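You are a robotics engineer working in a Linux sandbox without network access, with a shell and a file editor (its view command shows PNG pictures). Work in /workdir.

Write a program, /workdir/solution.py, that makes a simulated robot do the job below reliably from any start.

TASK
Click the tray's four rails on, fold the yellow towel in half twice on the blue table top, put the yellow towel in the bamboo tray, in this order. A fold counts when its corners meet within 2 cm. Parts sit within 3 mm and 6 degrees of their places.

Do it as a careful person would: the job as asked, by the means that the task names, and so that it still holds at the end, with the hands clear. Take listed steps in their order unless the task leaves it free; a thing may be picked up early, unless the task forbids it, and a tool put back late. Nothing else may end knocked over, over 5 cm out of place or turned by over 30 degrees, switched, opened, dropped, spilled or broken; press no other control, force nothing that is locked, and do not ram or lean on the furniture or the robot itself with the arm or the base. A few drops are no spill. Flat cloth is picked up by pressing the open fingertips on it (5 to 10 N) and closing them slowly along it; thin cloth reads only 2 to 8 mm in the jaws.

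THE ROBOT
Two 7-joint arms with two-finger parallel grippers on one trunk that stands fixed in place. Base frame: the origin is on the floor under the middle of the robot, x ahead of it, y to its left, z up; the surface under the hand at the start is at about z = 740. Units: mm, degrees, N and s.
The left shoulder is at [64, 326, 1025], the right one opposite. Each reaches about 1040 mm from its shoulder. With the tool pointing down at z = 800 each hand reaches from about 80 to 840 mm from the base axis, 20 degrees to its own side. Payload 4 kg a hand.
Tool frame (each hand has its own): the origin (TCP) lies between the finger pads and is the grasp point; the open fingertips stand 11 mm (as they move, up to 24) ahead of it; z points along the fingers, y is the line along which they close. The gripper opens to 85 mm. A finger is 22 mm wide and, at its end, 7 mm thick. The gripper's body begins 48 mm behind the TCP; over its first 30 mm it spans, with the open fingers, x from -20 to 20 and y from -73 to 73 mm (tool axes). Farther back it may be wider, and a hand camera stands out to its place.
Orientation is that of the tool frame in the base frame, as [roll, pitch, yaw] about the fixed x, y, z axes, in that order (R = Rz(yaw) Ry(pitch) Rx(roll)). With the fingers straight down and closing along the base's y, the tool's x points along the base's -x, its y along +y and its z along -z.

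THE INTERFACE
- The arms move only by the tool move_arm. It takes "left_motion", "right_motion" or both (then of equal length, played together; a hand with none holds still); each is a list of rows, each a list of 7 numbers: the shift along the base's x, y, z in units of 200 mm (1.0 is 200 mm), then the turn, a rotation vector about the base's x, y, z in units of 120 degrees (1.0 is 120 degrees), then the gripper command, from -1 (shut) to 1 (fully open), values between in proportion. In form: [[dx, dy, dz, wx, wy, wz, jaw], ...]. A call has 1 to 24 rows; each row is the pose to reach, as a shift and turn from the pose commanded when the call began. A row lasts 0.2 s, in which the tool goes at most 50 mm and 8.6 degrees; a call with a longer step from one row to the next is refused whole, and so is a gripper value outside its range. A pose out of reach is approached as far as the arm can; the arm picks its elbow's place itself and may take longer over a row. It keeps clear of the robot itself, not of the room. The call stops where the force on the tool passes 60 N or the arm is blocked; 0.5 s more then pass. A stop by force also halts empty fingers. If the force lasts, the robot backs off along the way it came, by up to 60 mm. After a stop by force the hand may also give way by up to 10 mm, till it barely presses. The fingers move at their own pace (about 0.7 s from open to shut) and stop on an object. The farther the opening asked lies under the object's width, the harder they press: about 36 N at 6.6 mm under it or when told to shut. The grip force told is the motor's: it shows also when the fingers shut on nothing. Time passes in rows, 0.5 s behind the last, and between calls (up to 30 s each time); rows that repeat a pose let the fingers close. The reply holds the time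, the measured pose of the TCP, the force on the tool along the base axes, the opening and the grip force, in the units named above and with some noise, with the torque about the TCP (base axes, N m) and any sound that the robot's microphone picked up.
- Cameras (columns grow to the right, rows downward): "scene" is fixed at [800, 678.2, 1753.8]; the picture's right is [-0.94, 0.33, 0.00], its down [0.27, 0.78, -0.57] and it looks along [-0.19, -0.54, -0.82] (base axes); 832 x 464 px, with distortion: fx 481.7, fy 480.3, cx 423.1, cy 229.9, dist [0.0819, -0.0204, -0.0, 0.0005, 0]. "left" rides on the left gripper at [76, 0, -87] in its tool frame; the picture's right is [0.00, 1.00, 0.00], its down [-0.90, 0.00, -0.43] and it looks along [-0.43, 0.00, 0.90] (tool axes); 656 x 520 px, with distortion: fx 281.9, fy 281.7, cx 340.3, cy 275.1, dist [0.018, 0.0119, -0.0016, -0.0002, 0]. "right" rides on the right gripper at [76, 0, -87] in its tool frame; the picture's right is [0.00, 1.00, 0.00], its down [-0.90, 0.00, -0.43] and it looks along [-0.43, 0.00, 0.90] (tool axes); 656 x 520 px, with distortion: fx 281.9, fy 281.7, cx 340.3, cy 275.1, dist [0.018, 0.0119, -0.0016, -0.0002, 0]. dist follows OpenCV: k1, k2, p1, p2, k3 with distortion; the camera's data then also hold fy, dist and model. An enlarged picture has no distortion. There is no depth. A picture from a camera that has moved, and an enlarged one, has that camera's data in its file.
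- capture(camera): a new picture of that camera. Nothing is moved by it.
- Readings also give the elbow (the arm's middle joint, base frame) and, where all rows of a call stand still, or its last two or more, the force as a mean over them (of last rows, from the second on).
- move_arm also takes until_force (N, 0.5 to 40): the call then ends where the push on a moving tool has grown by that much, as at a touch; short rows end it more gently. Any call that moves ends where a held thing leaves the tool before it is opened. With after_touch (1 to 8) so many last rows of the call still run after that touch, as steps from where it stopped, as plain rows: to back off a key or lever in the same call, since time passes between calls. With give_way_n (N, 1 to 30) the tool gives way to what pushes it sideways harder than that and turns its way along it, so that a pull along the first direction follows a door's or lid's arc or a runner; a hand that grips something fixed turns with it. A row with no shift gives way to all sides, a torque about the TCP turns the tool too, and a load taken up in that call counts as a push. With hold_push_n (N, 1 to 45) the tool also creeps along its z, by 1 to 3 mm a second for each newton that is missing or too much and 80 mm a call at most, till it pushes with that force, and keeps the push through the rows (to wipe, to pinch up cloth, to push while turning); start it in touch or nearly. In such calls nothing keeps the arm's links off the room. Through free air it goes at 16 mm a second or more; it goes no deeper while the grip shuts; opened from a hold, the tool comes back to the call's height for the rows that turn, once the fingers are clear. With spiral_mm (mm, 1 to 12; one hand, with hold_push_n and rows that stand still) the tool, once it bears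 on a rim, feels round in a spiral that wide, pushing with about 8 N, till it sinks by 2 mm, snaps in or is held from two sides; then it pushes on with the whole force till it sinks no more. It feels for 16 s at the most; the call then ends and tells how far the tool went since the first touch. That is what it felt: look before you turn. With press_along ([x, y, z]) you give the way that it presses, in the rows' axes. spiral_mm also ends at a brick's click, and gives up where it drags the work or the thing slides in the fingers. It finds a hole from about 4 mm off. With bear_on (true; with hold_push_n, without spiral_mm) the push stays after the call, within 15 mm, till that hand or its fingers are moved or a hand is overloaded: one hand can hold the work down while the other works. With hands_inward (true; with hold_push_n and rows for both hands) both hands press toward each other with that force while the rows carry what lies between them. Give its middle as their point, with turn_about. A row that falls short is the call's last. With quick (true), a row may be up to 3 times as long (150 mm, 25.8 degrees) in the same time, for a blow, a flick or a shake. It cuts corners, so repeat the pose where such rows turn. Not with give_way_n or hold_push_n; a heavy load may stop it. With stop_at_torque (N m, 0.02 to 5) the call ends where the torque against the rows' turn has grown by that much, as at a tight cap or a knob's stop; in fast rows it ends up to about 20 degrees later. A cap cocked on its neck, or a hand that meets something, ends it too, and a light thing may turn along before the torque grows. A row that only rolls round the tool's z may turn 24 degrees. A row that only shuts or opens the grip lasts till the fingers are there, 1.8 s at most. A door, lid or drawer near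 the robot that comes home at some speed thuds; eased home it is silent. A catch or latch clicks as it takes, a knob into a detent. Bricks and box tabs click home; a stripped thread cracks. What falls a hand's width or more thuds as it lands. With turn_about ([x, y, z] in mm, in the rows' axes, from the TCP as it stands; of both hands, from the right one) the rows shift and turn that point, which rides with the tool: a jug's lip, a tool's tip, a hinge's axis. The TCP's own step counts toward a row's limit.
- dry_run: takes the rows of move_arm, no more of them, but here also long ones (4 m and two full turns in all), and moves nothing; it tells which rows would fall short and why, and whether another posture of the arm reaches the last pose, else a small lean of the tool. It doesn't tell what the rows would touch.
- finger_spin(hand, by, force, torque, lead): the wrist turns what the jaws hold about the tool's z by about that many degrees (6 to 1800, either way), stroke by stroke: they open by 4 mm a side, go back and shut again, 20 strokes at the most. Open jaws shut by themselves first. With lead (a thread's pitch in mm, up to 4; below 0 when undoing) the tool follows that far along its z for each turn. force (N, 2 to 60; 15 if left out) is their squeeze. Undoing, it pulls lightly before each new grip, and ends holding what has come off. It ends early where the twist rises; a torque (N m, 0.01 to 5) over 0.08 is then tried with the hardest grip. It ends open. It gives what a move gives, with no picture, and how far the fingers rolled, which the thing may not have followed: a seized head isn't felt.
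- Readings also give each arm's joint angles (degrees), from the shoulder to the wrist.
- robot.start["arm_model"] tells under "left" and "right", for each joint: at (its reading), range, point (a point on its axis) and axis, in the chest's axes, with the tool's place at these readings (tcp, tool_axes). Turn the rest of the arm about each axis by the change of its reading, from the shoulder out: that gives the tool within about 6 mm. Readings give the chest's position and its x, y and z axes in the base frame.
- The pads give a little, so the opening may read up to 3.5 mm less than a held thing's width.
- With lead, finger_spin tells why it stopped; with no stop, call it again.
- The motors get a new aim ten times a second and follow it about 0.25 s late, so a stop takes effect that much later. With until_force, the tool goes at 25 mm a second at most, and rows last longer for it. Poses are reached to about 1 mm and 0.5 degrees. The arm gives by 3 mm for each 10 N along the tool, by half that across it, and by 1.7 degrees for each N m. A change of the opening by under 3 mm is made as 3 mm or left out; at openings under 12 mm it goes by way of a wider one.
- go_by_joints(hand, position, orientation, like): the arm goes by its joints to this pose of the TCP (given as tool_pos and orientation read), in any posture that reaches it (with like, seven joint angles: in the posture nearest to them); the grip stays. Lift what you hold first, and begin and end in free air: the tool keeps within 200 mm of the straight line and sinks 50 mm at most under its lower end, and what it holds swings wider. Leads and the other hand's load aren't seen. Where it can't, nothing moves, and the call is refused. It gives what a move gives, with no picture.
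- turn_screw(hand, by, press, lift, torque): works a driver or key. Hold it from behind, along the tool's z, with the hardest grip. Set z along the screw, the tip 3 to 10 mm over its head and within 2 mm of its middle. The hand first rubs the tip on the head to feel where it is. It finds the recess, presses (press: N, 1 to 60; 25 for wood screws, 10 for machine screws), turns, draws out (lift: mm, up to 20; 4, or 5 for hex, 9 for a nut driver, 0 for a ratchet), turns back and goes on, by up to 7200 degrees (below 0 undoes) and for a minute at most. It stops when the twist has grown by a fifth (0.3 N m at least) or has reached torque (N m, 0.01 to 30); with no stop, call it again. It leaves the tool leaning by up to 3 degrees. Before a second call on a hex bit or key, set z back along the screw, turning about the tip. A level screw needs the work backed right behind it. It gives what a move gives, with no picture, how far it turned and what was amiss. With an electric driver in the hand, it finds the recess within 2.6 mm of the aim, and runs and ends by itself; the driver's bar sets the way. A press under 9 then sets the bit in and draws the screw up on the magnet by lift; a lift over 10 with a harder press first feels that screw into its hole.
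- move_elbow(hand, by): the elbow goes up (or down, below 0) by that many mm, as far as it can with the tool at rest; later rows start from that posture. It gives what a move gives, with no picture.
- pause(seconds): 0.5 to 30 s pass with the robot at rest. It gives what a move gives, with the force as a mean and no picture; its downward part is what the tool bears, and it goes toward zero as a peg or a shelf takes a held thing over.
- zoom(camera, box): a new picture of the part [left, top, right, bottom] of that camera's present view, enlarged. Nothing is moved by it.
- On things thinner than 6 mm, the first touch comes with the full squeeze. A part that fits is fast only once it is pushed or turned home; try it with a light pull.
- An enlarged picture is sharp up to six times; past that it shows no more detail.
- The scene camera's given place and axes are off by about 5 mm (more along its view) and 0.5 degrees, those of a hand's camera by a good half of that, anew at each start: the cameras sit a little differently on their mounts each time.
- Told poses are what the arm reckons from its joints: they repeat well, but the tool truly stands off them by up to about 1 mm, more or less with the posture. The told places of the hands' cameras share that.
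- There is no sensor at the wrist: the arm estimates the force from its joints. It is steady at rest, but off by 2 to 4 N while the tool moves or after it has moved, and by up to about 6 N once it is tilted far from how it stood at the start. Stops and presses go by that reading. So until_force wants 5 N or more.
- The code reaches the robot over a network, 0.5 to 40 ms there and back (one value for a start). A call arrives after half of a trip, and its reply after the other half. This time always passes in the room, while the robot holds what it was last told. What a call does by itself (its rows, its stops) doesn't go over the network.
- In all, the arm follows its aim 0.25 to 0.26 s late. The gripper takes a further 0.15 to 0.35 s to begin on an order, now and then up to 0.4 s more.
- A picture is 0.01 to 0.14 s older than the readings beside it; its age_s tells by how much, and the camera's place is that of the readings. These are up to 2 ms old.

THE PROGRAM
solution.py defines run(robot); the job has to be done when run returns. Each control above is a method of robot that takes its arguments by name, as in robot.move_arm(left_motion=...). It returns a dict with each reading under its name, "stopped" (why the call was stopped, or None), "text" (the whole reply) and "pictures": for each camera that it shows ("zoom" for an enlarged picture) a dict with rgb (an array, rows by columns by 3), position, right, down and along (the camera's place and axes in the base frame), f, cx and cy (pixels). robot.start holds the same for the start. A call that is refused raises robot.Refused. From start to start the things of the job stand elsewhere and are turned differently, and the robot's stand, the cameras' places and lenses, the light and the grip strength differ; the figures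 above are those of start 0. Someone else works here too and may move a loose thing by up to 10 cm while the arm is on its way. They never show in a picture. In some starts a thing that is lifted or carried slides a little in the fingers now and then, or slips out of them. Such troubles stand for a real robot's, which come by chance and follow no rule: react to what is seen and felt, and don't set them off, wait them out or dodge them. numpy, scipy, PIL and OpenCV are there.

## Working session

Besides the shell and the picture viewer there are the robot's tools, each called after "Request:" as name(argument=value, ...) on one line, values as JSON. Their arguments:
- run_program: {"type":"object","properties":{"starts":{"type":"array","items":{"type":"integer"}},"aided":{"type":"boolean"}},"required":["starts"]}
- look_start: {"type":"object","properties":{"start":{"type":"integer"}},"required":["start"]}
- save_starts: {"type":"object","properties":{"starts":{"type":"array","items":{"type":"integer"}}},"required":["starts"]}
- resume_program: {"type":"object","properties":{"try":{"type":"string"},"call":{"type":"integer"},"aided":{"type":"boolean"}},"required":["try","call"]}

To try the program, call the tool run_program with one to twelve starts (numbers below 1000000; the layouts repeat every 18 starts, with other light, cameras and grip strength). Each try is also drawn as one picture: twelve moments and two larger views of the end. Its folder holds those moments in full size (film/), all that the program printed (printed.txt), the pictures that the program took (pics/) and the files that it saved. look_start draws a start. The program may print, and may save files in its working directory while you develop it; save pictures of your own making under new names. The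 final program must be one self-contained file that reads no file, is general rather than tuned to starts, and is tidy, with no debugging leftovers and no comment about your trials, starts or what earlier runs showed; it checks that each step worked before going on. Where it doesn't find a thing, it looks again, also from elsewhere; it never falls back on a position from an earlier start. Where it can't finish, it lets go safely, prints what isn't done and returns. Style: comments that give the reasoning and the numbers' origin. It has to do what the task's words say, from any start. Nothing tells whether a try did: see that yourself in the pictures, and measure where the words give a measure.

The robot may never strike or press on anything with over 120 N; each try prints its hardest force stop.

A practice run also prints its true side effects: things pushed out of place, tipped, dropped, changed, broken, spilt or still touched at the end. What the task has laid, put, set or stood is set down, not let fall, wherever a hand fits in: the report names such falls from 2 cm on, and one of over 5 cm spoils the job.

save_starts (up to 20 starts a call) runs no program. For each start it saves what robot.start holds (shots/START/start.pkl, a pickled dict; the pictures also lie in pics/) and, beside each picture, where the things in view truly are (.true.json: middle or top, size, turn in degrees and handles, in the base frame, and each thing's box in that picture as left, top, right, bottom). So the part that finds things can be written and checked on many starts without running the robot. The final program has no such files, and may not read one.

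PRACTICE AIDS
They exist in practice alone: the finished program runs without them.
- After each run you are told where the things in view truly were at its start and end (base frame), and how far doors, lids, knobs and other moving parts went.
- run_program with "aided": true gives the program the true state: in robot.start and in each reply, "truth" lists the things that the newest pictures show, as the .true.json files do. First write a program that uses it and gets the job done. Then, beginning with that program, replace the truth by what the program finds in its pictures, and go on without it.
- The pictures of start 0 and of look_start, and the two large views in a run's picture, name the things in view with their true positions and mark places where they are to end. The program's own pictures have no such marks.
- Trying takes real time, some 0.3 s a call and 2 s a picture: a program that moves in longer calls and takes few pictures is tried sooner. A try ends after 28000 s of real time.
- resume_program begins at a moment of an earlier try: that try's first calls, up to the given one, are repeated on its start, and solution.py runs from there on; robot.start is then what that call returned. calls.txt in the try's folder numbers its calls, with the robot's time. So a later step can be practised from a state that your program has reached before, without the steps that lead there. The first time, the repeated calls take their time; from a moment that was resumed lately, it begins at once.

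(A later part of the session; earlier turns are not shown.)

View /workdir/pics/m.png

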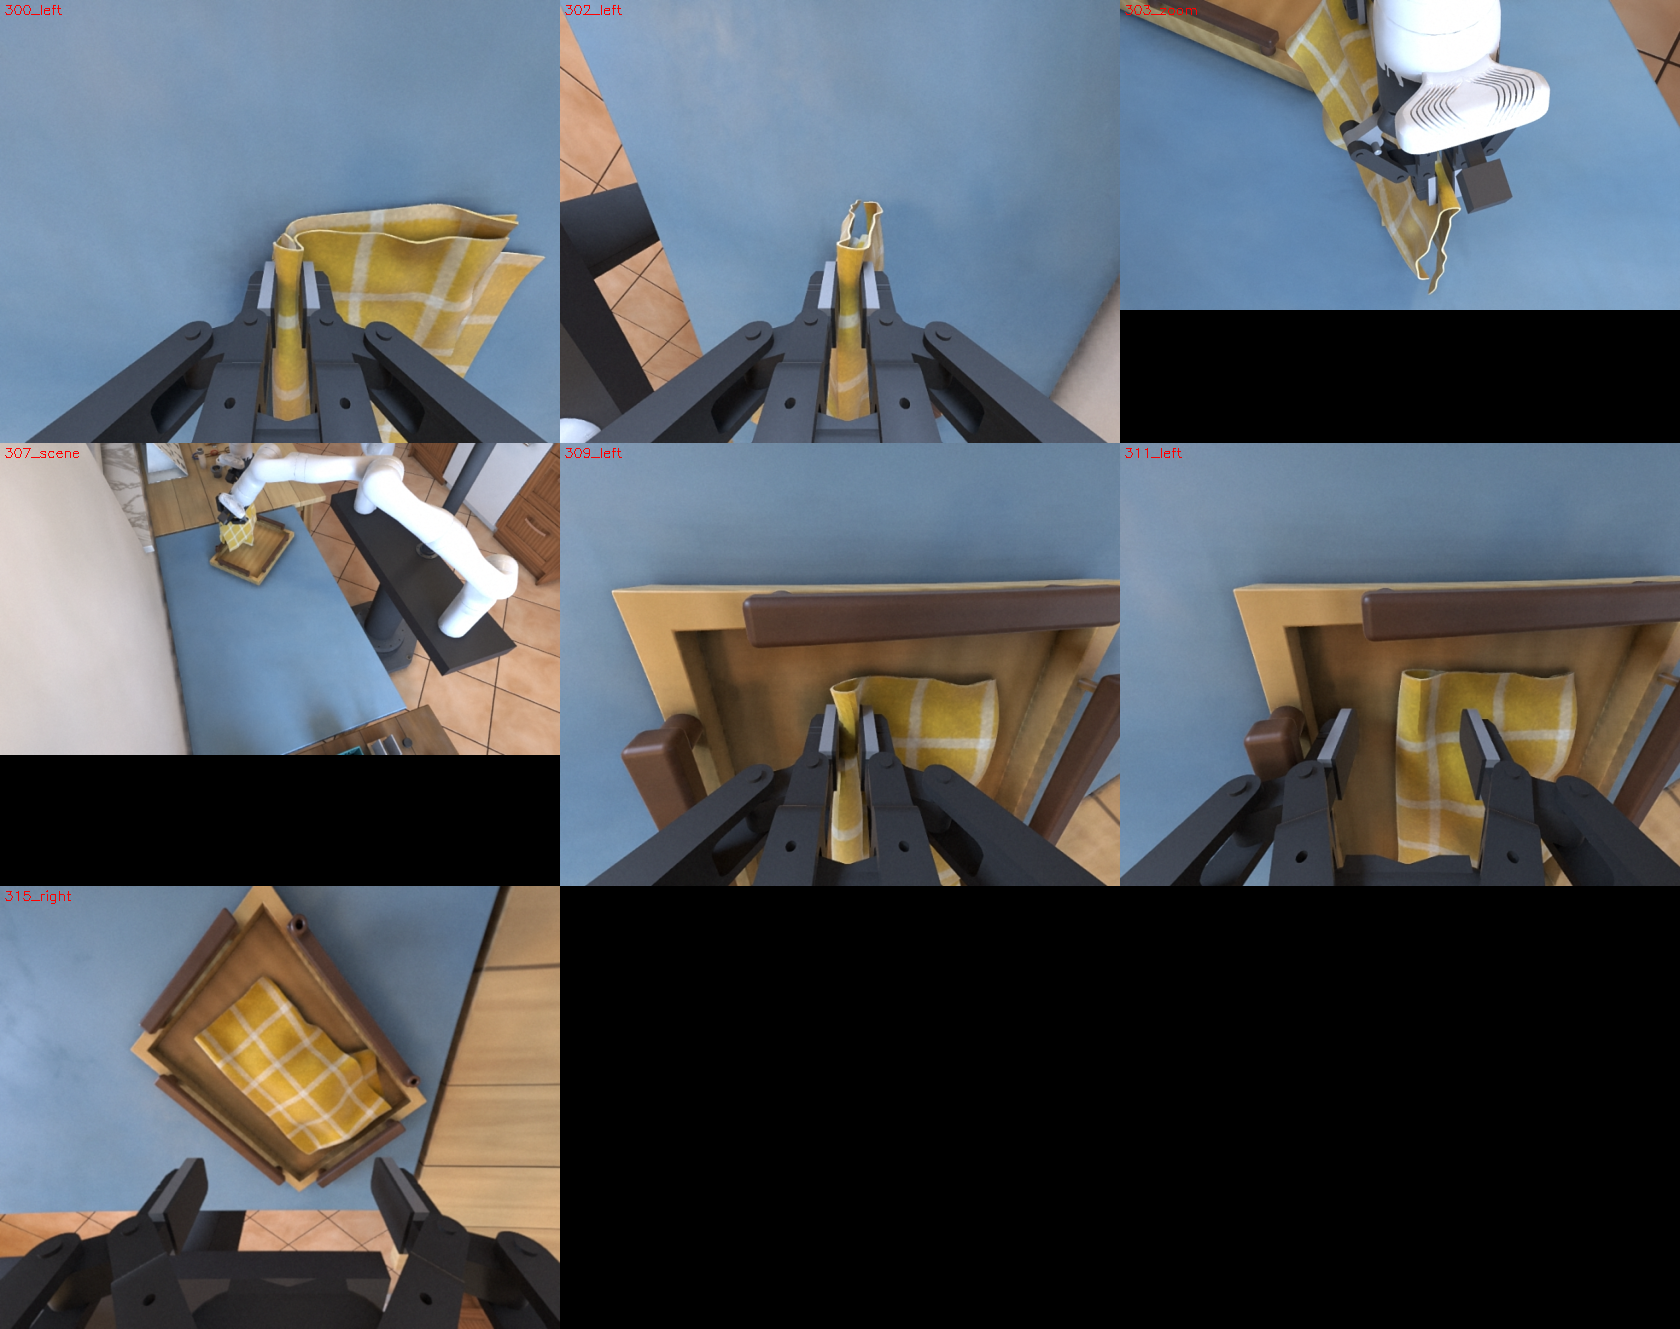

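```bash
cd /workdir && ls -la . dev runs && cat dev/lib.py
```

```text
.:
total 56
drwxr-xr-x  7 agent agent  4096 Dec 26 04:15 .
drwxr-xr-x 22 root  root   4096 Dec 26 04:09 ..
drwxr-xr-x  2 agent agent  4096 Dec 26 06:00 dev
drwxr-xr-x  2 agent agent  4096 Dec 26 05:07 pics
drwxr-xr-x 24 agent agent  4096 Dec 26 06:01 runs
drwxr-xr-x 20 agent agent  4096 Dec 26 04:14 shots
-rw-r--r--  1 agent agent 26243 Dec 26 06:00 solution.py
drwxr-xr-x  3 agent agent  4096 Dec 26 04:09 start0

dev:
total 128
drwxr-xr-x 2 agent agent  4096 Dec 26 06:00 .
drwxr-xr-x 7 agent agent  4096 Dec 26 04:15 ..
-rw-r--r-- 1 agent agent  1799 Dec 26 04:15 base0.py
-rw-r--r-- 1 agent agent  1287 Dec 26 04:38 dbg.py
-rw-r--r-- 1 agent agent  1009 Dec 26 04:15 e1.py
-rw-r--r-- 1 agent agent  1081 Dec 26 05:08 e10.py
-rw-r--r-- 1 agent agent  1612 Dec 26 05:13 e11.py
-rw-r--r-- 1 agent agent   258 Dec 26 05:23 e12.py
-rw-r--r-- 1 agent agent   605 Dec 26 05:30 e13.py
-rw-r--r-- 1 agent agent  1071 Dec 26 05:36 e14.py
-rw-r--r-- 1 agent agent   838 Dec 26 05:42 e15.py
-rw-r--r-- 1 agent agent   872 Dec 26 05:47 e16.py
-rw-r--r-- 1 agent agent  1179 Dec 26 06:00 e17.py
-rw-r--r-- 1 agent agent  1352 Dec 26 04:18 e2.py
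-rw-r--r-- 1 agent agent   785 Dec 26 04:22 e3.py
-rw-r--r-- 1 agent agent  1449 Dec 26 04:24 e4.py
-rw-r--r-- 1 agent agent  2784 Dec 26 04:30 e5.py
-rw-r--r-- 1 agent agent  2258 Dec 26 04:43 e6.py
-rw-r--r-- 1 agent agent   928 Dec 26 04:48 e7.py
-rw-r--r-- 1 agent agent  1893 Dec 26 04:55 e8.py
-rw-r--r-- 1 agent agent   844 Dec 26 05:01 e9.py
-rw-r--r-- 1 agent agent  7304 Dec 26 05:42 ex.py
-rw-r--r-- 1 agent agent   462 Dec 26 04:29 ld.py
-rw-r--r-- 1 agent agent 11467 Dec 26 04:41 lib.py
-rw-r--r-- 1 agent agent   658 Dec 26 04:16 mont.py
-rw-r--r-- 1 agent agent   747 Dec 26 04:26 off.py
-rw-r--r-- 1 agent agent   365 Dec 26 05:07 ortho.py
-rw-r--r-- 1 agent agent  5006 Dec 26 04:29 tray.py

runs:
total 96
drwxr-xr-x 24 agent agent 4096 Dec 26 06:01 .
drwxr-xr-x  7 agent agent 4096 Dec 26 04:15 ..
drwxr-xr-x  4 agent agent 4096 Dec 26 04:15 002_start0
drwxr-xr-x  4 agent agent 4096 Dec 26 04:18 003_start0
drwxr-xr-x  4 agent agent 4096 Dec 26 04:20 004_start0
drwxr-xr-x  4 agent agent 4096 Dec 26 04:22 005_start12
drwxr-xr-x  4 agent agent 4096 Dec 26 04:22 005_start16
drwxr-xr-x  4 agent agent 4096 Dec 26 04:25 006_start0
drwxr-xr-x  4 agent agent 4096 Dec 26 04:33 007_start0
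drwxr-xr-x  4 agent agent 4096 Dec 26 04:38 008_start0
drwxr-xr-x  4 agent agent 4096 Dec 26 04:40 009_start0
drwxr-xr-x  4 agent agent 4096 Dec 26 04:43 010_start0
drwxr-xr-x  4 agent agent 4096 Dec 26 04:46 011_start0
drwxr-xr-x  4 agent agent 4096 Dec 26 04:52 012_start0
drwxr-xr-x  4 agent agent 4096 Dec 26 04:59 013_start0
drwxr-xr-x  4 agent agent 4096 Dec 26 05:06 014_start0
drwxr-xr-x  4 agent agent 4096 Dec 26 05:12 015_start0
drwxr-xr-x  4 agent agent 4096 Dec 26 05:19 016_start0
drwxr-xr-x  4 agent agent 4096 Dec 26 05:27 017_start0
drwxr-xr-x  4 agent agent 4096 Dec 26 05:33 018_start0
drwxr-xr-x  4 agent agent 4096 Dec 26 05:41 019_start0
drwxr-xr-x  4 agent agent 4096 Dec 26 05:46 020_start0
drwxr-xr-x  4 agent agent 4096 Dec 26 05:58 021_start0
drwxr-xr-x  4 agent agent 4096 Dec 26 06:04 022_start0
import cv2
import numpy as np
from scipy import ndimage
from scipy.optimize import least_squares
from scipy.spatial.transform import Rotation

HANDS = ("left", "right")
OTHER = {"left": "right", "right": "left"}
SIDE = {"left": 1.0, "right": -1.0}
SHOULDER = {"left": np.array([64.0, 326.0, 1025.0]), "right": np.array([64.0, -326.0, 1025.0])}
UPPER_ARM, FOREARM, WRIST = 421.0, 314.0, 310.0     # from the arm model; WRIST ends at the TCP
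REACH = 705.0        # shoulder to wrist: 735 with a straight elbow, less a margin
TIP = 24.0           # nearly shut fingertips stand this far ahead of the TCP
TABLE_Z = 740.0


class Stuck(Exception):
    """A step could not be done; the text says which."""


def unit(v):
    v = np.asarray(v, float)
    return v / max(np.linalg.norm(v), 1e-9)


def way(deg):
    return np.array([np.cos(np.radians(deg)), np.sin(np.radians(deg))])


def angle(v):
    return float(np.degrees(np.arctan2(v[1], v[0])))


def wrap(deg, period=360.0):
    return (deg + period / 2) % period - period / 2


def across(v):
    return np.array([-v[1], v[0]])


def at(xy, z):
    return np.array([xy[0], xy[1], z], float)


def dist(a, b):
    return float(np.linalg.norm(np.asarray(a, float) - np.asarray(b, float)))


# ---------------------------------------------------------------- the arms

def pose(point, heading, lean=(0.0, 0.0), opening=85.0):
    """A hand's state as [x, y, z, heading, lean x, lean y, opening].

    heading is the compass direction of the tool's x (the camera's side) with the fingers
    down; it is never wrapped, so that paths keep off the wrist's stop at about +-180.
    lean then tips the fingers toward that level direction by its length in degrees."""
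    return np.array([*point, heading, *lean, opening], float)


def swing(lean):
    return Rotation.from_rotvec([lean[1], -lean[0], 0.0], degrees=True).as_matrix()


def axes(q):
    c, s = way(q[3])
    return swing(q[4:6]) @ np.array([[c, s, 0.0], [s, -c, 0.0], [0.0, 0.0, -1.0]])


def changed(q, point=None, heading=None, lean=None, opening=None, shift=(0, 0, 0)):
    return pose((q[:3] if point is None else np.asarray(point, float)) + shift,
                q[3] if heading is None else heading, q[4:6] if lean is None else lean,
                q[6] if opening is None else opening)


def tip_of(q):
    return q[:3] + TIP * axes(q)[:, 2]


def tip_pose(tip, heading, lean=(0.0, 0.0), opening=85.0):
    """The pose that has the shut fingertips at that point."""
    q = pose(tip, heading, lean, opening)
    q[:3] -= TIP * axes(q)[:, 2]
    return q


def stretch(hand, q):
    return dist(q[:3] - WRIST * axes(q)[:, 2], SHOULDER[hand])


def in_reach(hand, q):
    """Whether the arm, elbow up, gets there without straightening or bending the wrist to its stop (117)."""
    span = stretch(hand, q)
    if not 300 < span <= REACH:
        return False
    z = axes(q)[:, 2]
    line = (q[:3] - WRIST * z - SHOULDER[hand]) / span
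    at_wrist = np.arccos((span ** 2 + FOREARM ** 2 - UPPER_ARM ** 2) / (2 * span * FOREARM))
    forearm = line * np.cos(at_wrist) - unit(np.array([0, 0, 1.0]) - line[2] * line) * np.sin(at_wrist)
    return forearm @ z > np.cos(np.radians(107))


def reaching(hand, tip, heading, lean=(0.0, 0.0), opening=85.0):
    """Fingertips at tip, leaning away from the shoulder by as little as the reach demands."""
    for extra in range(0, 90, 2):
        q = tip_pose(tip, heading, lean + extra * way(outward(hand, tip)), opening)
        if in_reach(hand, q):
            return q
    return tip_pose(tip, heading, lean, opening)


def outward(hand, point):
    return angle(np.asarray(point[:2]) - SHOULDER[hand][:2])


def heading_near(hand, point, heading, period=360.0):
    """The same heading, counted from the middle of the wrist's range (camera outward)."""
    middle = outward(hand, point)
    return middle + wrap(heading - middle, period)


class Arms:
    def __init__(self, robot):
        self.robot = robot
        self.reply = robot.start
        self.q = {h: pose((0, 0, 0), -180.0 * SIDE[h]) for h in HANDS}
        self.sounds = ""
        self.take(robot.start)

    def take(self, reply):
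        """Rows are relative, so each call starts from the pose that was last measured."""
        self.reply = reply
        for h in HANDS:
            R = Rotation.from_euler("xyz", reply[h + "_orientation"], degrees=True).as_matrix()
            lean = unit(R[:2, 2]) * np.degrees(np.arccos(np.clip(-R[2, 2], -1, 1)))
            heading = angle((swing(lean).T @ R)[:2, 0])
            old = self.q[h]
            self.q[h] = pose(reply[h + "_tool_pos"], old[3] + wrap(heading - old[3]), lean, old[6])
        return reply

    def width(self, hand):
        return self.reply[hand + "_grip_width"]

    def force(self, hand):
        return np.array(self.reply[hand + "_ft_force"], float)

    def rows(self, hand, states):
        start = self.q[hand]
        return [[*((q[:3] - start[:3]) / 200.0),
                 *(Rotation.from_matrix(axes(q) @ axes(start).T).as_rotvec(degrees=True) / 120.0),
                 float(np.clip(q[6] / 42.5 - 1, -1, 1))] for q in states]

    def move(self, step=42.0, turn=7.5, rest=0, **goals):
        """Go through one pose or a list of poses for each hand named, in rows of at most
        step mm and turn degrees; other keywords go to move_arm."""
        paths = {h: np.atleast_2d(goals.pop(h)) for h in HANDS if h in goals}
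        states = {h: [] for h in paths}
        last = {h: self.q[h] for h in paths}
        for k in range(len(next(iter(paths.values())))):
            gaps = [paths[h][k] - last[h] for h in paths]
            n = int(np.ceil(max(max(np.linalg.norm(g[:3]) / step, np.linalg.norm(g[3:6]) / turn, 1)
                                for g in gaps)))
            for h, gap in zip(paths, gaps):
                states[h] += [last[h] + gap * (i + 1) / n for i in range(n)]
                last[h] = paths[h][k]
        for h in paths:
            states[h] += [last[h]] * rest
        total = len(states[h])
        size = int(np.ceil(total / np.ceil(total / 20)))
        for i in range(0, total, size):
            part = {h: states[h][i:i + size] for h in paths}
            reply = self.robot.move_arm(**{h + "_motion": self.rows(h, part[h]) for h in paths}, **goals)
            for h in paths:
                self.q[h] = part[h][-1].copy()
            self.take(reply)
            if reply["stopped"] or "out of reach" in reply["text"]:
                return False
        return True

    def reset_posture(self, hand, q):
        """Go to q with the shoulder bent forward and the elbow up: all joints are mid-range there."""
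        side, bearing = SIDE[hand], outward(hand, q)
        like = [-side * bearing, 25, 0, 85, 0, 70, -side * (q[3] - bearing)]
        self.q[hand] = changed(q, opening=self.q[hand][6])
        self.take(self.robot.go_by_joints(
            hand=hand, position=q[:3].tolist(), like=[float(a) for a in like],
            orientation=Rotation.from_matrix(axes(q)).as_euler("xyz", degrees=True).tolist()))

    def grip(self, hand, opening):
        return self.move(**{hand: changed(self.q[hand], opening=opening)})


# ---------------------------------------------------------------- the cameras

class View:
    """A picture with its camera: maps between the base frame and pixels."""

    def __init__(self, picture, mount=np.zeros(6), opening=None):
        self.opening = opening          # of the gripper that carries the camera, if it shows
        self.rgb = np.ascontiguousarray(picture["rgb"])
        self.log = np.log(self.rgb.astype(np.float32) + 12.0)   # shade and colour cast become offsets
        self.told = (np.array(picture["position"], float),
                     np.array([picture["right"], picture["down"], picture["along"]], float))
        self.correct(mount)
        self.K = np.array([[picture["f"], 0, picture["cx"]],
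                           [0, picture.get("fy", picture["f"]), picture["cy"]], [0, 0, 1.0]])
        self.lens = np.array(picture.get("dist", np.zeros(5)), float)

    def correct(self, mount):
        """mount: how far the camera truly sits off its told place (mm) and axes (degrees)."""
        place, R = self.told
        self.place = place + mount[:3] @ R
        self.R = Rotation.from_rotvec(mount[3:], degrees=True).as_matrix() @ R

    def pixels(self, points):
        c = (np.asarray(points, float) - self.place) @ self.R.T
        depth = np.maximum(c[..., 2], 1e-3)
        x, y = np.clip(c[..., 0] / depth, -2.5, 2.5), np.clip(c[..., 1] / depth, -2.5, 2.5)
        k1, k2, p1, p2, k3 = self.lens
        r2 = x * x + y * y
        near = np.minimum(r2, 2.6)      # the lens polynomial only holds within the picture
        radial = 1 + near * (k1 + near * (k2 + near * k3))
        u = x * radial + 2 * p1 * x * y + p2 * (r2 + 2 * x * x)
        v = y * radial + 2 * p2 * x * y + p1 * (r2 + 2 * y * y)
        return np.stack([u * self.K[0, 0] + self.K[0, 2], v * self.K[1, 1] + self.K[1, 2]], -1)

    def rays(self, pixels):
        flat = cv2.undistortPoints(np.asarray(pixels, float).reshape(-1, 1, 2), self.K, self.lens)[:, 0]
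        return np.column_stack([flat, np.ones(len(flat))]) @ self.R

    def on_level(self, pixels, z):
        rays = self.rays(pixels)
        return self.place + rays * ((z - self.place[2]) / rays[:, 2])[:, None]

    def sample(self, points, image=None):
        uv = self.pixels(points).astype(np.float32)
        return cv2.remap(self.rgb if image is None else image, uv[..., 0], uv[..., 1], cv2.INTER_LINEAR,
                         borderMode=cv2.BORDER_REPLICATE)

    def shows(self, points):
        """Which points lie in the picture and are not behind the camera's own gripper."""
        uv = self.pixels(points)
        rows, cols = self.rgb.shape[:2]
        inside = (uv[..., 0] > 2) & (uv[..., 0] < cols - 3) & (uv[..., 1] > 2) & (uv[..., 1] < rows - 3)
        if self.opening is None:
            return inside
        # The fingertips begin 0.10 to 0.16 below the optical axis, the knuckles 0.33 below it.
        c = (np.asarray(points, float) - self.place) @ self.R.T
        side, low = np.abs(c[..., 0] / c[..., 2]), c[..., 1] / c[..., 2]
        gap = self.opening / 255.0
        fingers = (low > 0.07) & (side > gap - 0.03) & (side < gap + 0.16 + 1.2 * (low - 0.07))
        return inside & ~fingers & (low < 0.30)

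    def edges(self, points, outward_, span):
        """For each point of an expected outline: how far out (mm) the colour changes most, and by how much."""
        steps = np.linspace(-span, span, 41)
        line = points[:, None] + steps[None, :, None] * outward_[:, None]
        profile = ndimage.gaussian_filter1d(self.sample(line, self.log), 1.0, axis=1)
        slope = np.linalg.norm(np.gradient(profile, steps, axis=1), axis=2)
        k = np.clip(slope.argmax(1), 1, len(steps) - 2)
        a, b, c = (slope[np.arange(len(k)), k + i] for i in (-1, 0, 1))
        between = np.clip(0.5 * (a - c) / np.minimum(a - 2 * b + c, -1e-6), -1, 1)
        return steps[k] + between * (steps[1] - steps[0]), b


def grid(centre, heading, half, z, cell):
    """Points of a level rectangle; rows run along heading, columns to its left."""
    u = np.arange(-half[0], half[0] + cell / 2, cell)[:, None, None]
    v = np.arange(-half[1], half[1] + cell / 2, cell)[None, :, None]
    return at(centre, z) + u * at(way(heading), 0) + v * at(across(way(heading)), 0)
```

```bash
cd /workdir && cat dev/tray.py dev/dbg.py dev/ex.py
```

```text
# ---------------------------------------------------------------- the tray

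TRAY_HALF = np.array([150.0, 113.0])     # outer half length and half width
RIM = 14.0                               # width of the rim; the pins stand on its middle line
RIM_Z, PIN_Z, FLOOR_Z = 766.0, 776.0, 748.0
BAR_WIDE, BAR_THICK, POST = 15.0, 12.0, 14.0
RAIL_TALL = BAR_THICK + POST
LONG, SHORT = 210.0, 140.0
POST_IN = 10.0                           # a post's axis lies this far from the rail's end


def slot(tray, k):
    """Middle, outward direction and rail length of side k of the tray (x, y, heading of its length)."""
    out = way(tray[2] + 90.0 * k)
    return tray[:2] + out * (TRAY_HALF[k % 2] - RIM / 2), out, (SHORT, LONG)[k % 2]


def search_tray(view, middle, half):
    """The place where the eight straight edges of the rim, outer and inner, fit best."""
    cell, best = 3.0, (0.0, None)
    reach = float(np.hypot(*half)) + 190
    level = grid(middle, 0, (reach, reach), RIM_Z, cell)
    flat = cv2.GaussianBlur(view.sample(level, view.log), (0, 0), 0.7)
    seen = view.shows(level).astype(np.float32)
    n = len(flat)
    for heading in np.arange(0.0, 180.0, 2.0):
        turn = cv2.getRotationMatrix2D(((n - 1) / 2, (n - 1) / 2), -heading, 1.0)
        image, valid = cv2.warpAffine(flat, turn, (n, n)), cv2.warpAffine(seen, turn, (n, n)) > 0.99
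        slopes = [np.linalg.norm(np.gradient(image, axis=a), axis=2) for a in (0, 1)]
        score = np.zeros((n, n))
        for a in (0, 1):
            # An edge counts by its direction more than its strength: the inner ones are faint.
            edge = valid * np.clip((slopes[a] - 1.5 * slopes[1 - a]) / 0.06, 0, 1)
            line = ndimage.uniform_filter1d(edge, int(2 * (TRAY_HALF[1 - a] - RIM) / cell), axis=1 - a)
            for gap in (TRAY_HALF[a], TRAY_HALF[a] - RIM):
                for sign in (1, -1):
                    score += np.sqrt(np.roll(line, int(round(sign * gap / cell)), axis=a).clip(0)) / 8
        i, j = np.unravel_index(score.argmax(), score.shape)
        if score[i, j] > best[0]:
            u, v = (np.array([i, j]) - (n - 1) / 2) * cell
            best = (score[i, j], np.array([*(middle + u * way(heading) + v * across(way(heading))), heading]))
    return best


def tray_outline(view, tray, filled, span):
    """Pixels on the tray's outline against the blue top, each with its side and height."""
    found = []
    for k in range(4):
        _, out, length = slot(tray, k)
        base = tray[:2] + out * TRAY_HALF[k % 2]
        outside = (view.place[:2] - base) @ out
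        if abs(outside) < 6:
            continue
        z = TABLE_Z if outside > 0 else RIM_Z       # from outside, the wall's foot is the outline
        t = np.arange(-TRAY_HALF[1 - k % 2] + 6, TRAY_HALF[1 - k % 2] - 5, 4.0)
        if k in filled:
            t = t[np.abs(t) > length / 2 + 4]
        points = at(base, z) + t[:, None] * at(across(out), 0)
        normals = np.tile(at(out, 0), (len(t), 1))
        offset, _ = view.edges(points, normals, span)
        points = points + offset[:, None] * normals
        sides = view.sample(points[:, None] + np.array([-2.5, 2.5])[None, :, None] * normals[:, None], view.log)
        blue = sides[..., 2] - sides[..., 0]
        wood = sides[:, 0, 1] - sides[:, 0, 2] > 0.6 * (sides[:, 0, 0] - sides[:, 0, 1])   # not a rail's red-brown
        good = view.shows(points) & (blue[:, 1] - blue[:, 0] > 0.4) & wood
        found += [(*uv, k, z) for uv in view.pixels(points[good])]
    return np.array(found).reshape(-1, 4)


def fit_tray(views, tray, filled=(), mount=None):
    """Refine the tray's pose on its outline. Given a mount and views from several headings, the
    camera's mounting error is solved with it. Returns pose, mount and the outline's support."""
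    x = np.concatenate([tray, [0.0], [] if mount is None else mount])
    for span in (9.0, 4.0, 2.5):
        outlines = [tray_outline(v, x[:3], filled, span) for v in views]
        if sum(map(len, outlines)) < 20:
            return tray, mount, 0

        def misses(x):
            parts = []
            for view, o in zip(views, outlines):
                if mount is not None:
                    view.correct(x[4:])
                if len(o):
                    side = o[:, 2].astype(int)
                    p = view.on_level(o[:, :2], o[:, 3])[:, :2] - x[:2]
                    parts.append((p * way(x[2] + 90.0 * side).T).sum(1) - TRAY_HALF[side % 2] - x[3])
            # x[3] takes up the blur of the edge; the mount is told to about 3 mm and 0.3 degrees.
            parts.append(x[3:] / np.array([0.3, 3, 3, 3, 0.3, 0.3, 0.3])[:len(x) - 3])
            return np.concatenate(parts)

        x = least_squares(misses, x, loss="soft_l1", f_scale=0.3).x
    side = np.concatenate([o[:, 2] for o in outlines]) % 2
    close = np.abs(misses(x)[:len(side)]) < 0.8
    support = min(int((close & (side == a)).sum()) for a in (0, 1))
    return x[:3], (None if mount is None else x[4:]), support


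# ---- development only
import time as _time, pickle as _pickle, json as _json
_LOG = open('log.txt', 'w')
def log(*a):
    with np.printoptions(precision=1, suppress=True, linewidth=200):
        print(*a, file=_LOG, flush=True)
def truth(r, name):
    return [t for t in r.get('truth', []) if name in t['name'] and 'centre' in t]
def tw(robot, tag='', cam='scene'):
    r = robot.capture(camera=cam)
    t = truth(r, 'towel')
    if not t: log(tag, 'towel unseen'); return None
    t = t[0]; c = np.array(t['own_corners'])
    log(tag, 'corners', c.tolist(), 'sides', np.linalg.norm(c - np.roll(c, 1, 0), axis=1).round(), 'open', t['lies_open'], 'top', t['top_z'])
    return c
def brief(A,h,tag=''):
    r=A.reply
    log('  ',tag,h,A.q[h],'w',A.width(h),'F',A.force(h),(r['stopped'] or '')[:60],{k:v for k,v in r.items() if 'heard' in k or 'reach' in k or 'felt' in k})

_move=Arms.move
def _m(self,*a,**k):
    ok=_move(self,*a,**k)
    if 'out of reach' in self.reply['text']:
        log('REACH',[l for l in self.reply['text'].split('\n') if 'out of reach' in l or 'joint angles' in l])
        if STRICT: raise Stuck('reach')
    return ok
STRICT=True
Arms.move=_m
def joints(A): log('    joints',np.round(A.reply['left_joint angles']),np.round(A.reply['right_joint angles']))
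def pinch(A,h,xy,hd,span=50,top=775,push=7,n=10,strict=True):
    A.move(**{h:reaching(h,at(xy,top+80),hd,opening=span)})
    q=reaching(h,at(xy,top),hd,opening=span)
    A.move(**{h:q})
    A.move(**{h:changed(q,shift=(0,0,730-top))},step=5,until_force=6)
    A.move(**{h:[changed(A.q[h],opening=w) for w in np.linspace(span-3,0,n)]},rest=2,hold_push_n=push); brief(A,h,'shut')
    if A.width(h)<0.8 and strict: raise Stuck('pinch')
def top(A,robot,h,xy,z=1050):
    A.move(**{h:reaching(h,at(xy,z),0)}); return tw(robot,'top',h)
def both(A,mid,dirn,gap,z,hl,hr,lean=15,**k):
    d=way(dirn)
    return dict(left=reaching('left',at(np.array(mid)+d*gap/2,z),hl,-lean*d,0),right=reaching('right',at(np.array(mid)-d*gap/2,z),hr,lean*d,0))
def path(A,steps,**k):
    A.move(left=[s['left'] for s in steps],right=[s['right'] for s in steps],**k); brief(A,'left'); brief(A,'right')
def zoom_at(robot,view,point,mm=120,cam='scene'):
    u,v=view.pixels(np.array(point,float)); r=mm*view.K[0,0]/dist(point,view.place)
    return robot.zoom(camera=cam,box=[int(u-r),int(v-r*.7),int(u+r),int(v+r*.7)])
def pinch2(A,G,H,span=50,top=765,push=7,n=10):
    hs=list(G)
    A.move(**{h:reaching(h,at(G[h],top+80),H[h],opening=span) for h in hs})
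    q={h:reaching(h,at(G[h],top-10),H[h],opening=span) for h in hs}
    A.move(**q)
    for h in hs:
        A.move(**{h:changed(q[h],shift=(0,0,730-top))},step=5,until_force=6)
        A.move(**{h:[changed(A.q[h],opening=w) for w in np.linspace(span-3,0,n)]},rest=2,hold_push_n=push); brief(A,h,'shut')
def unpinch(A,h,span=50,push=5,n=10):
    A.move(**{h:changed(A.q[h],shift=(0,0,-25))},step=5,until_force=5); brief(A,h,'touch')
    A.move(**{h:[changed(A.q[h],opening=w) for w in np.linspace(4,span,n)]},rest=2,hold_push_n=push); brief(A,h,'opened')
    A.move(**{h:changed(A.q[h],shift=(0,0,60))})
def taut(A,N=5):
    d=unit(A.q['left'][:3]-A.q['right'][:3])
    A.move(left=changed(A.q['left'],shift=20*d),right=changed(A.q['right'],shift=-20*d),step=1.5,until_force=N); brief(A,'left','taut'); brief(A,'right','taut')
    return dist(tip_of(A.q['left']),tip_of(A.q['right']))
def unpinch2(A,span=50,push=5,n=10):
    for h in HANDS: A.move(**{h:changed(A.q[h],shift=(0,0,-25))},step=5,until_force=5)
    A.move(**{h:[changed(A.q[h],opening=w) for w in np.linspace(4,span,n)] for h in HANDS},rest=2,hold_push_n=push); brief(A,'left','opened'); brief(A,'right','opened')
    A.move(**{h:changed(A.q[h],shift=(0,0,60)) for h in HANDS})
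SPAN,INSET,ALONG=50,29,22
def pair(mid,dirn,gap,z,flip,opening=0):
    d=way(dirn); mid=np.array(mid,float)
    return dict(left=reaching('left',at(mid+d*gap/2,z),dirn+flip['left'],opening=opening),right=reaching('right',at(mid-d*gap/2,z),dirn+flip['right'],opening=opening))
def grab(A,L,R,n,flip,push=7):
    e=unit(L-R); mid=(L+R)/2+INSET*n; gap=dist(L,R)-2*ALONG
    P=lambda z:pair(mid,angle(e),gap,z,flip,SPAN)
    A.move(**P(850)); brief(A,'left'); brief(A,'right'); joints(A)
    A.move(**P(750))
    A.move(left=A.q['left'],right=A.q['right'],rest=6,hold_push_n=push); brief(A,'left','down'); brief(A,'right','down')
    A.move(**{h:[changed(A.q[h],opening=w) for w in np.linspace(SPAN-3,0,10)] for h in HANDS},rest=2,hold_push_n=push); brief(A,'left','shut'); brief(A,'right','shut')
    return mid,angle(e),gap
def iron(A,hands,out,push=6,span=64):
    A.move(**{h:A.q[h] for h in hands},rest=8,hold_push_n=push)
    for h in hands: brief(A,h,'down')
    A.move(**{h:[changed(A.q[h],opening=w,shift=at(out,0)*(w-A.width(h))/2) for w in np.linspace(8,span,14)] for h in hands},rest=2,hold_push_n=push)
    for h in hands: brief(A,h,'opened')
    A.move(**{h:changed(A.q[h],shift=(0,0,70)) for h in hands})
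def sfold(A,robot,held,free,D,xh,y,flip):
    c=tw(robot,'start'); L,R=c[held[0],:2].mean(0),c[held[1],:2].mean(0)
    if len(held)>2: R=held[2]
    n=across(unit(L-R))
    mid,dirn,gap=grab(A,L,R,n,flip); tw(robot,'pinched'); robot.capture(camera='left'); robot.capture(camera='right')
    s=INSET+SPAN/2; Lh=D-s
    P=lambda x,z:pair([x,y],90,gap,z,flip)
    path(A,[pair(mid+n*100,dirn,gap,900,flip),pair([540,y],(dirn+90)/2,gap,740+Lh,flip),P(560,780+Lh)],step=25); tw(robot,'hang')
    g=taut(A); log(gap,g); gap=g-2
    path(A,[P(xh,770+Lh)],step=20); tw(robot,'taut'); robot.capture(camera='left')
    Rr=D/2-s
    path(A,[P(xh,740+Lh),P(xh-D/2+5,745+Rr+12)],step=15); c=tw(robot,'half'); robot.capture(camera='left'); robot.capture(camera='right')
    B=c[free[0],:2].mean(0); log('B',B)
    xc=B[0]-D/2; y=B[1]-ALONG-gap/2
    path(A,[P(xc+Rr*np.cos(a),747+Rr*np.sin(a)) for a in np.radians([75,60,45,30,15,3])],step=15); tw(robot,'down'); robot.capture(camera='left')
    iron(A,HANDS,np.array([1.,0]))
    A.move(right=pose([450,-280,1020],0))
    return top(A,robot,'left',[xh-D/4-20,y],950)
def gpinch(A,h,inner,out,span,pin=1.0,tilt=0,push=7,n=10,hd=None):
    """inner: where the inner finger's pad stands; out: toward the hem. tilt>0 lowers the outer finger."""
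    inner=np.array(inner,float); out=np.array(out,float)
    hd=heading_near(h,inner,angle(across(out)),180) if hd is None else hd
    Q=lambda w,z: tip_pose(at(inner+out*(span/2-pin*(span-w)/2),z),hd,-tilt*out,w)
    A.move(**{h:Q(span,820)}); A.move(**{h:Q(span,748)})
    A.move(**{h:A.q[h]},rest=6,hold_push_n=push); z=tip_of(A.q[h])[2]
    A.move(**{h:[Q(w,z) for w in np.linspace(span-3,0,n)]},rest=3,hold_push_n=push); brief(A,h,'shut')
def cycle(A,robot,S,h,inner,out,span,tag,**k):
    log('==',tag); out=np.array(out,float)
    gpinch(A,h,inner,out,span,**k); tw(robot,'pinched',h)
    q=A.q[h].copy()
    A.move(**{h:changed(q,shift=(*(-25*out),70))},step=15); brief(A,h,'up'); tw(robot,'up'); zoom_at(robot,S,q[:3],110)
    A.move(**{h:changed(q,shift=(0,0,6))},step=15)
    iron(A,[h],out,span=span+14); tw(robot,'after',h)
def pair(mid,dirn,gap,z,flip=dict(left=0,right=0),opening=0,lean=(0,0)):
    d=way(dirn); mid=np.array(mid,float); lean=np.array(lean,float)
    return dict(left=reaching('left',at(mid+d*gap/2,z),dirn+flip['left'],lean,opening),right=reaching('right',at(mid-d*gap/2,z),dirn+flip['right'],lean,opening))
def cgrab(A,L,R,span,push=7):
    mid=(L+R)/2; gap=dist(L,R); dirn=angle(L-R)
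    P=lambda z:pair(mid,dirn,gap,z,opening=span)
    A.move(**P(860)); A.move(**P(750))
    A.move(left=A.q['left'],right=A.q['right'],rest=6,hold_push_n=push)
    A.move(**{h:[changed(A.q[h],opening=w) for w in np.linspace(span-4,0,int(span/5))] for h in HANDS},rest=2,hold_push_n=push); brief(A,'left','shut'); brief(A,'right','shut')
    return mid,dirn,gap
def cfold(A,robot,S,L,R,span,D,xh,y):
    mid,dirn,gap=cgrab(A,L,R,span); tw(robot,'pinched'); robot.capture(camera='left')
    Lh=D/2-span/2
    P=lambda x,z,lean=0:pair([x,y],90,gap,z,lean=(lean,0))
    path(A,[pair(mid,dirn,gap,770+Lh)],step=20); tw(robot,'hang')
    path(A,[P(xh+15,760+Lh)],step=20); tw(robot,'hang2'); robot.capture(camera='left')
    path(A,[P(xh-Lh*.6,740+Lh*.4,20),P(xh-Lh-15,752,35)],step=15); tw(robot,'down'); robot.capture(camera='left')
    A.move(**{h:changed(A.q[h],opening=20) for h in HANDS})
    A.move(**{h:changed(A.q[h],shift=(-50,0,30)) for h in HANDS},step=15)
    A.move(**{h:changed(A.q[h],shift=(0,0,100)) for h in HANDS})
    A.move(right=pose([450,-280,1020],0))
    return top(A,robot,'left',[xh-D/4-20,y],950)
```

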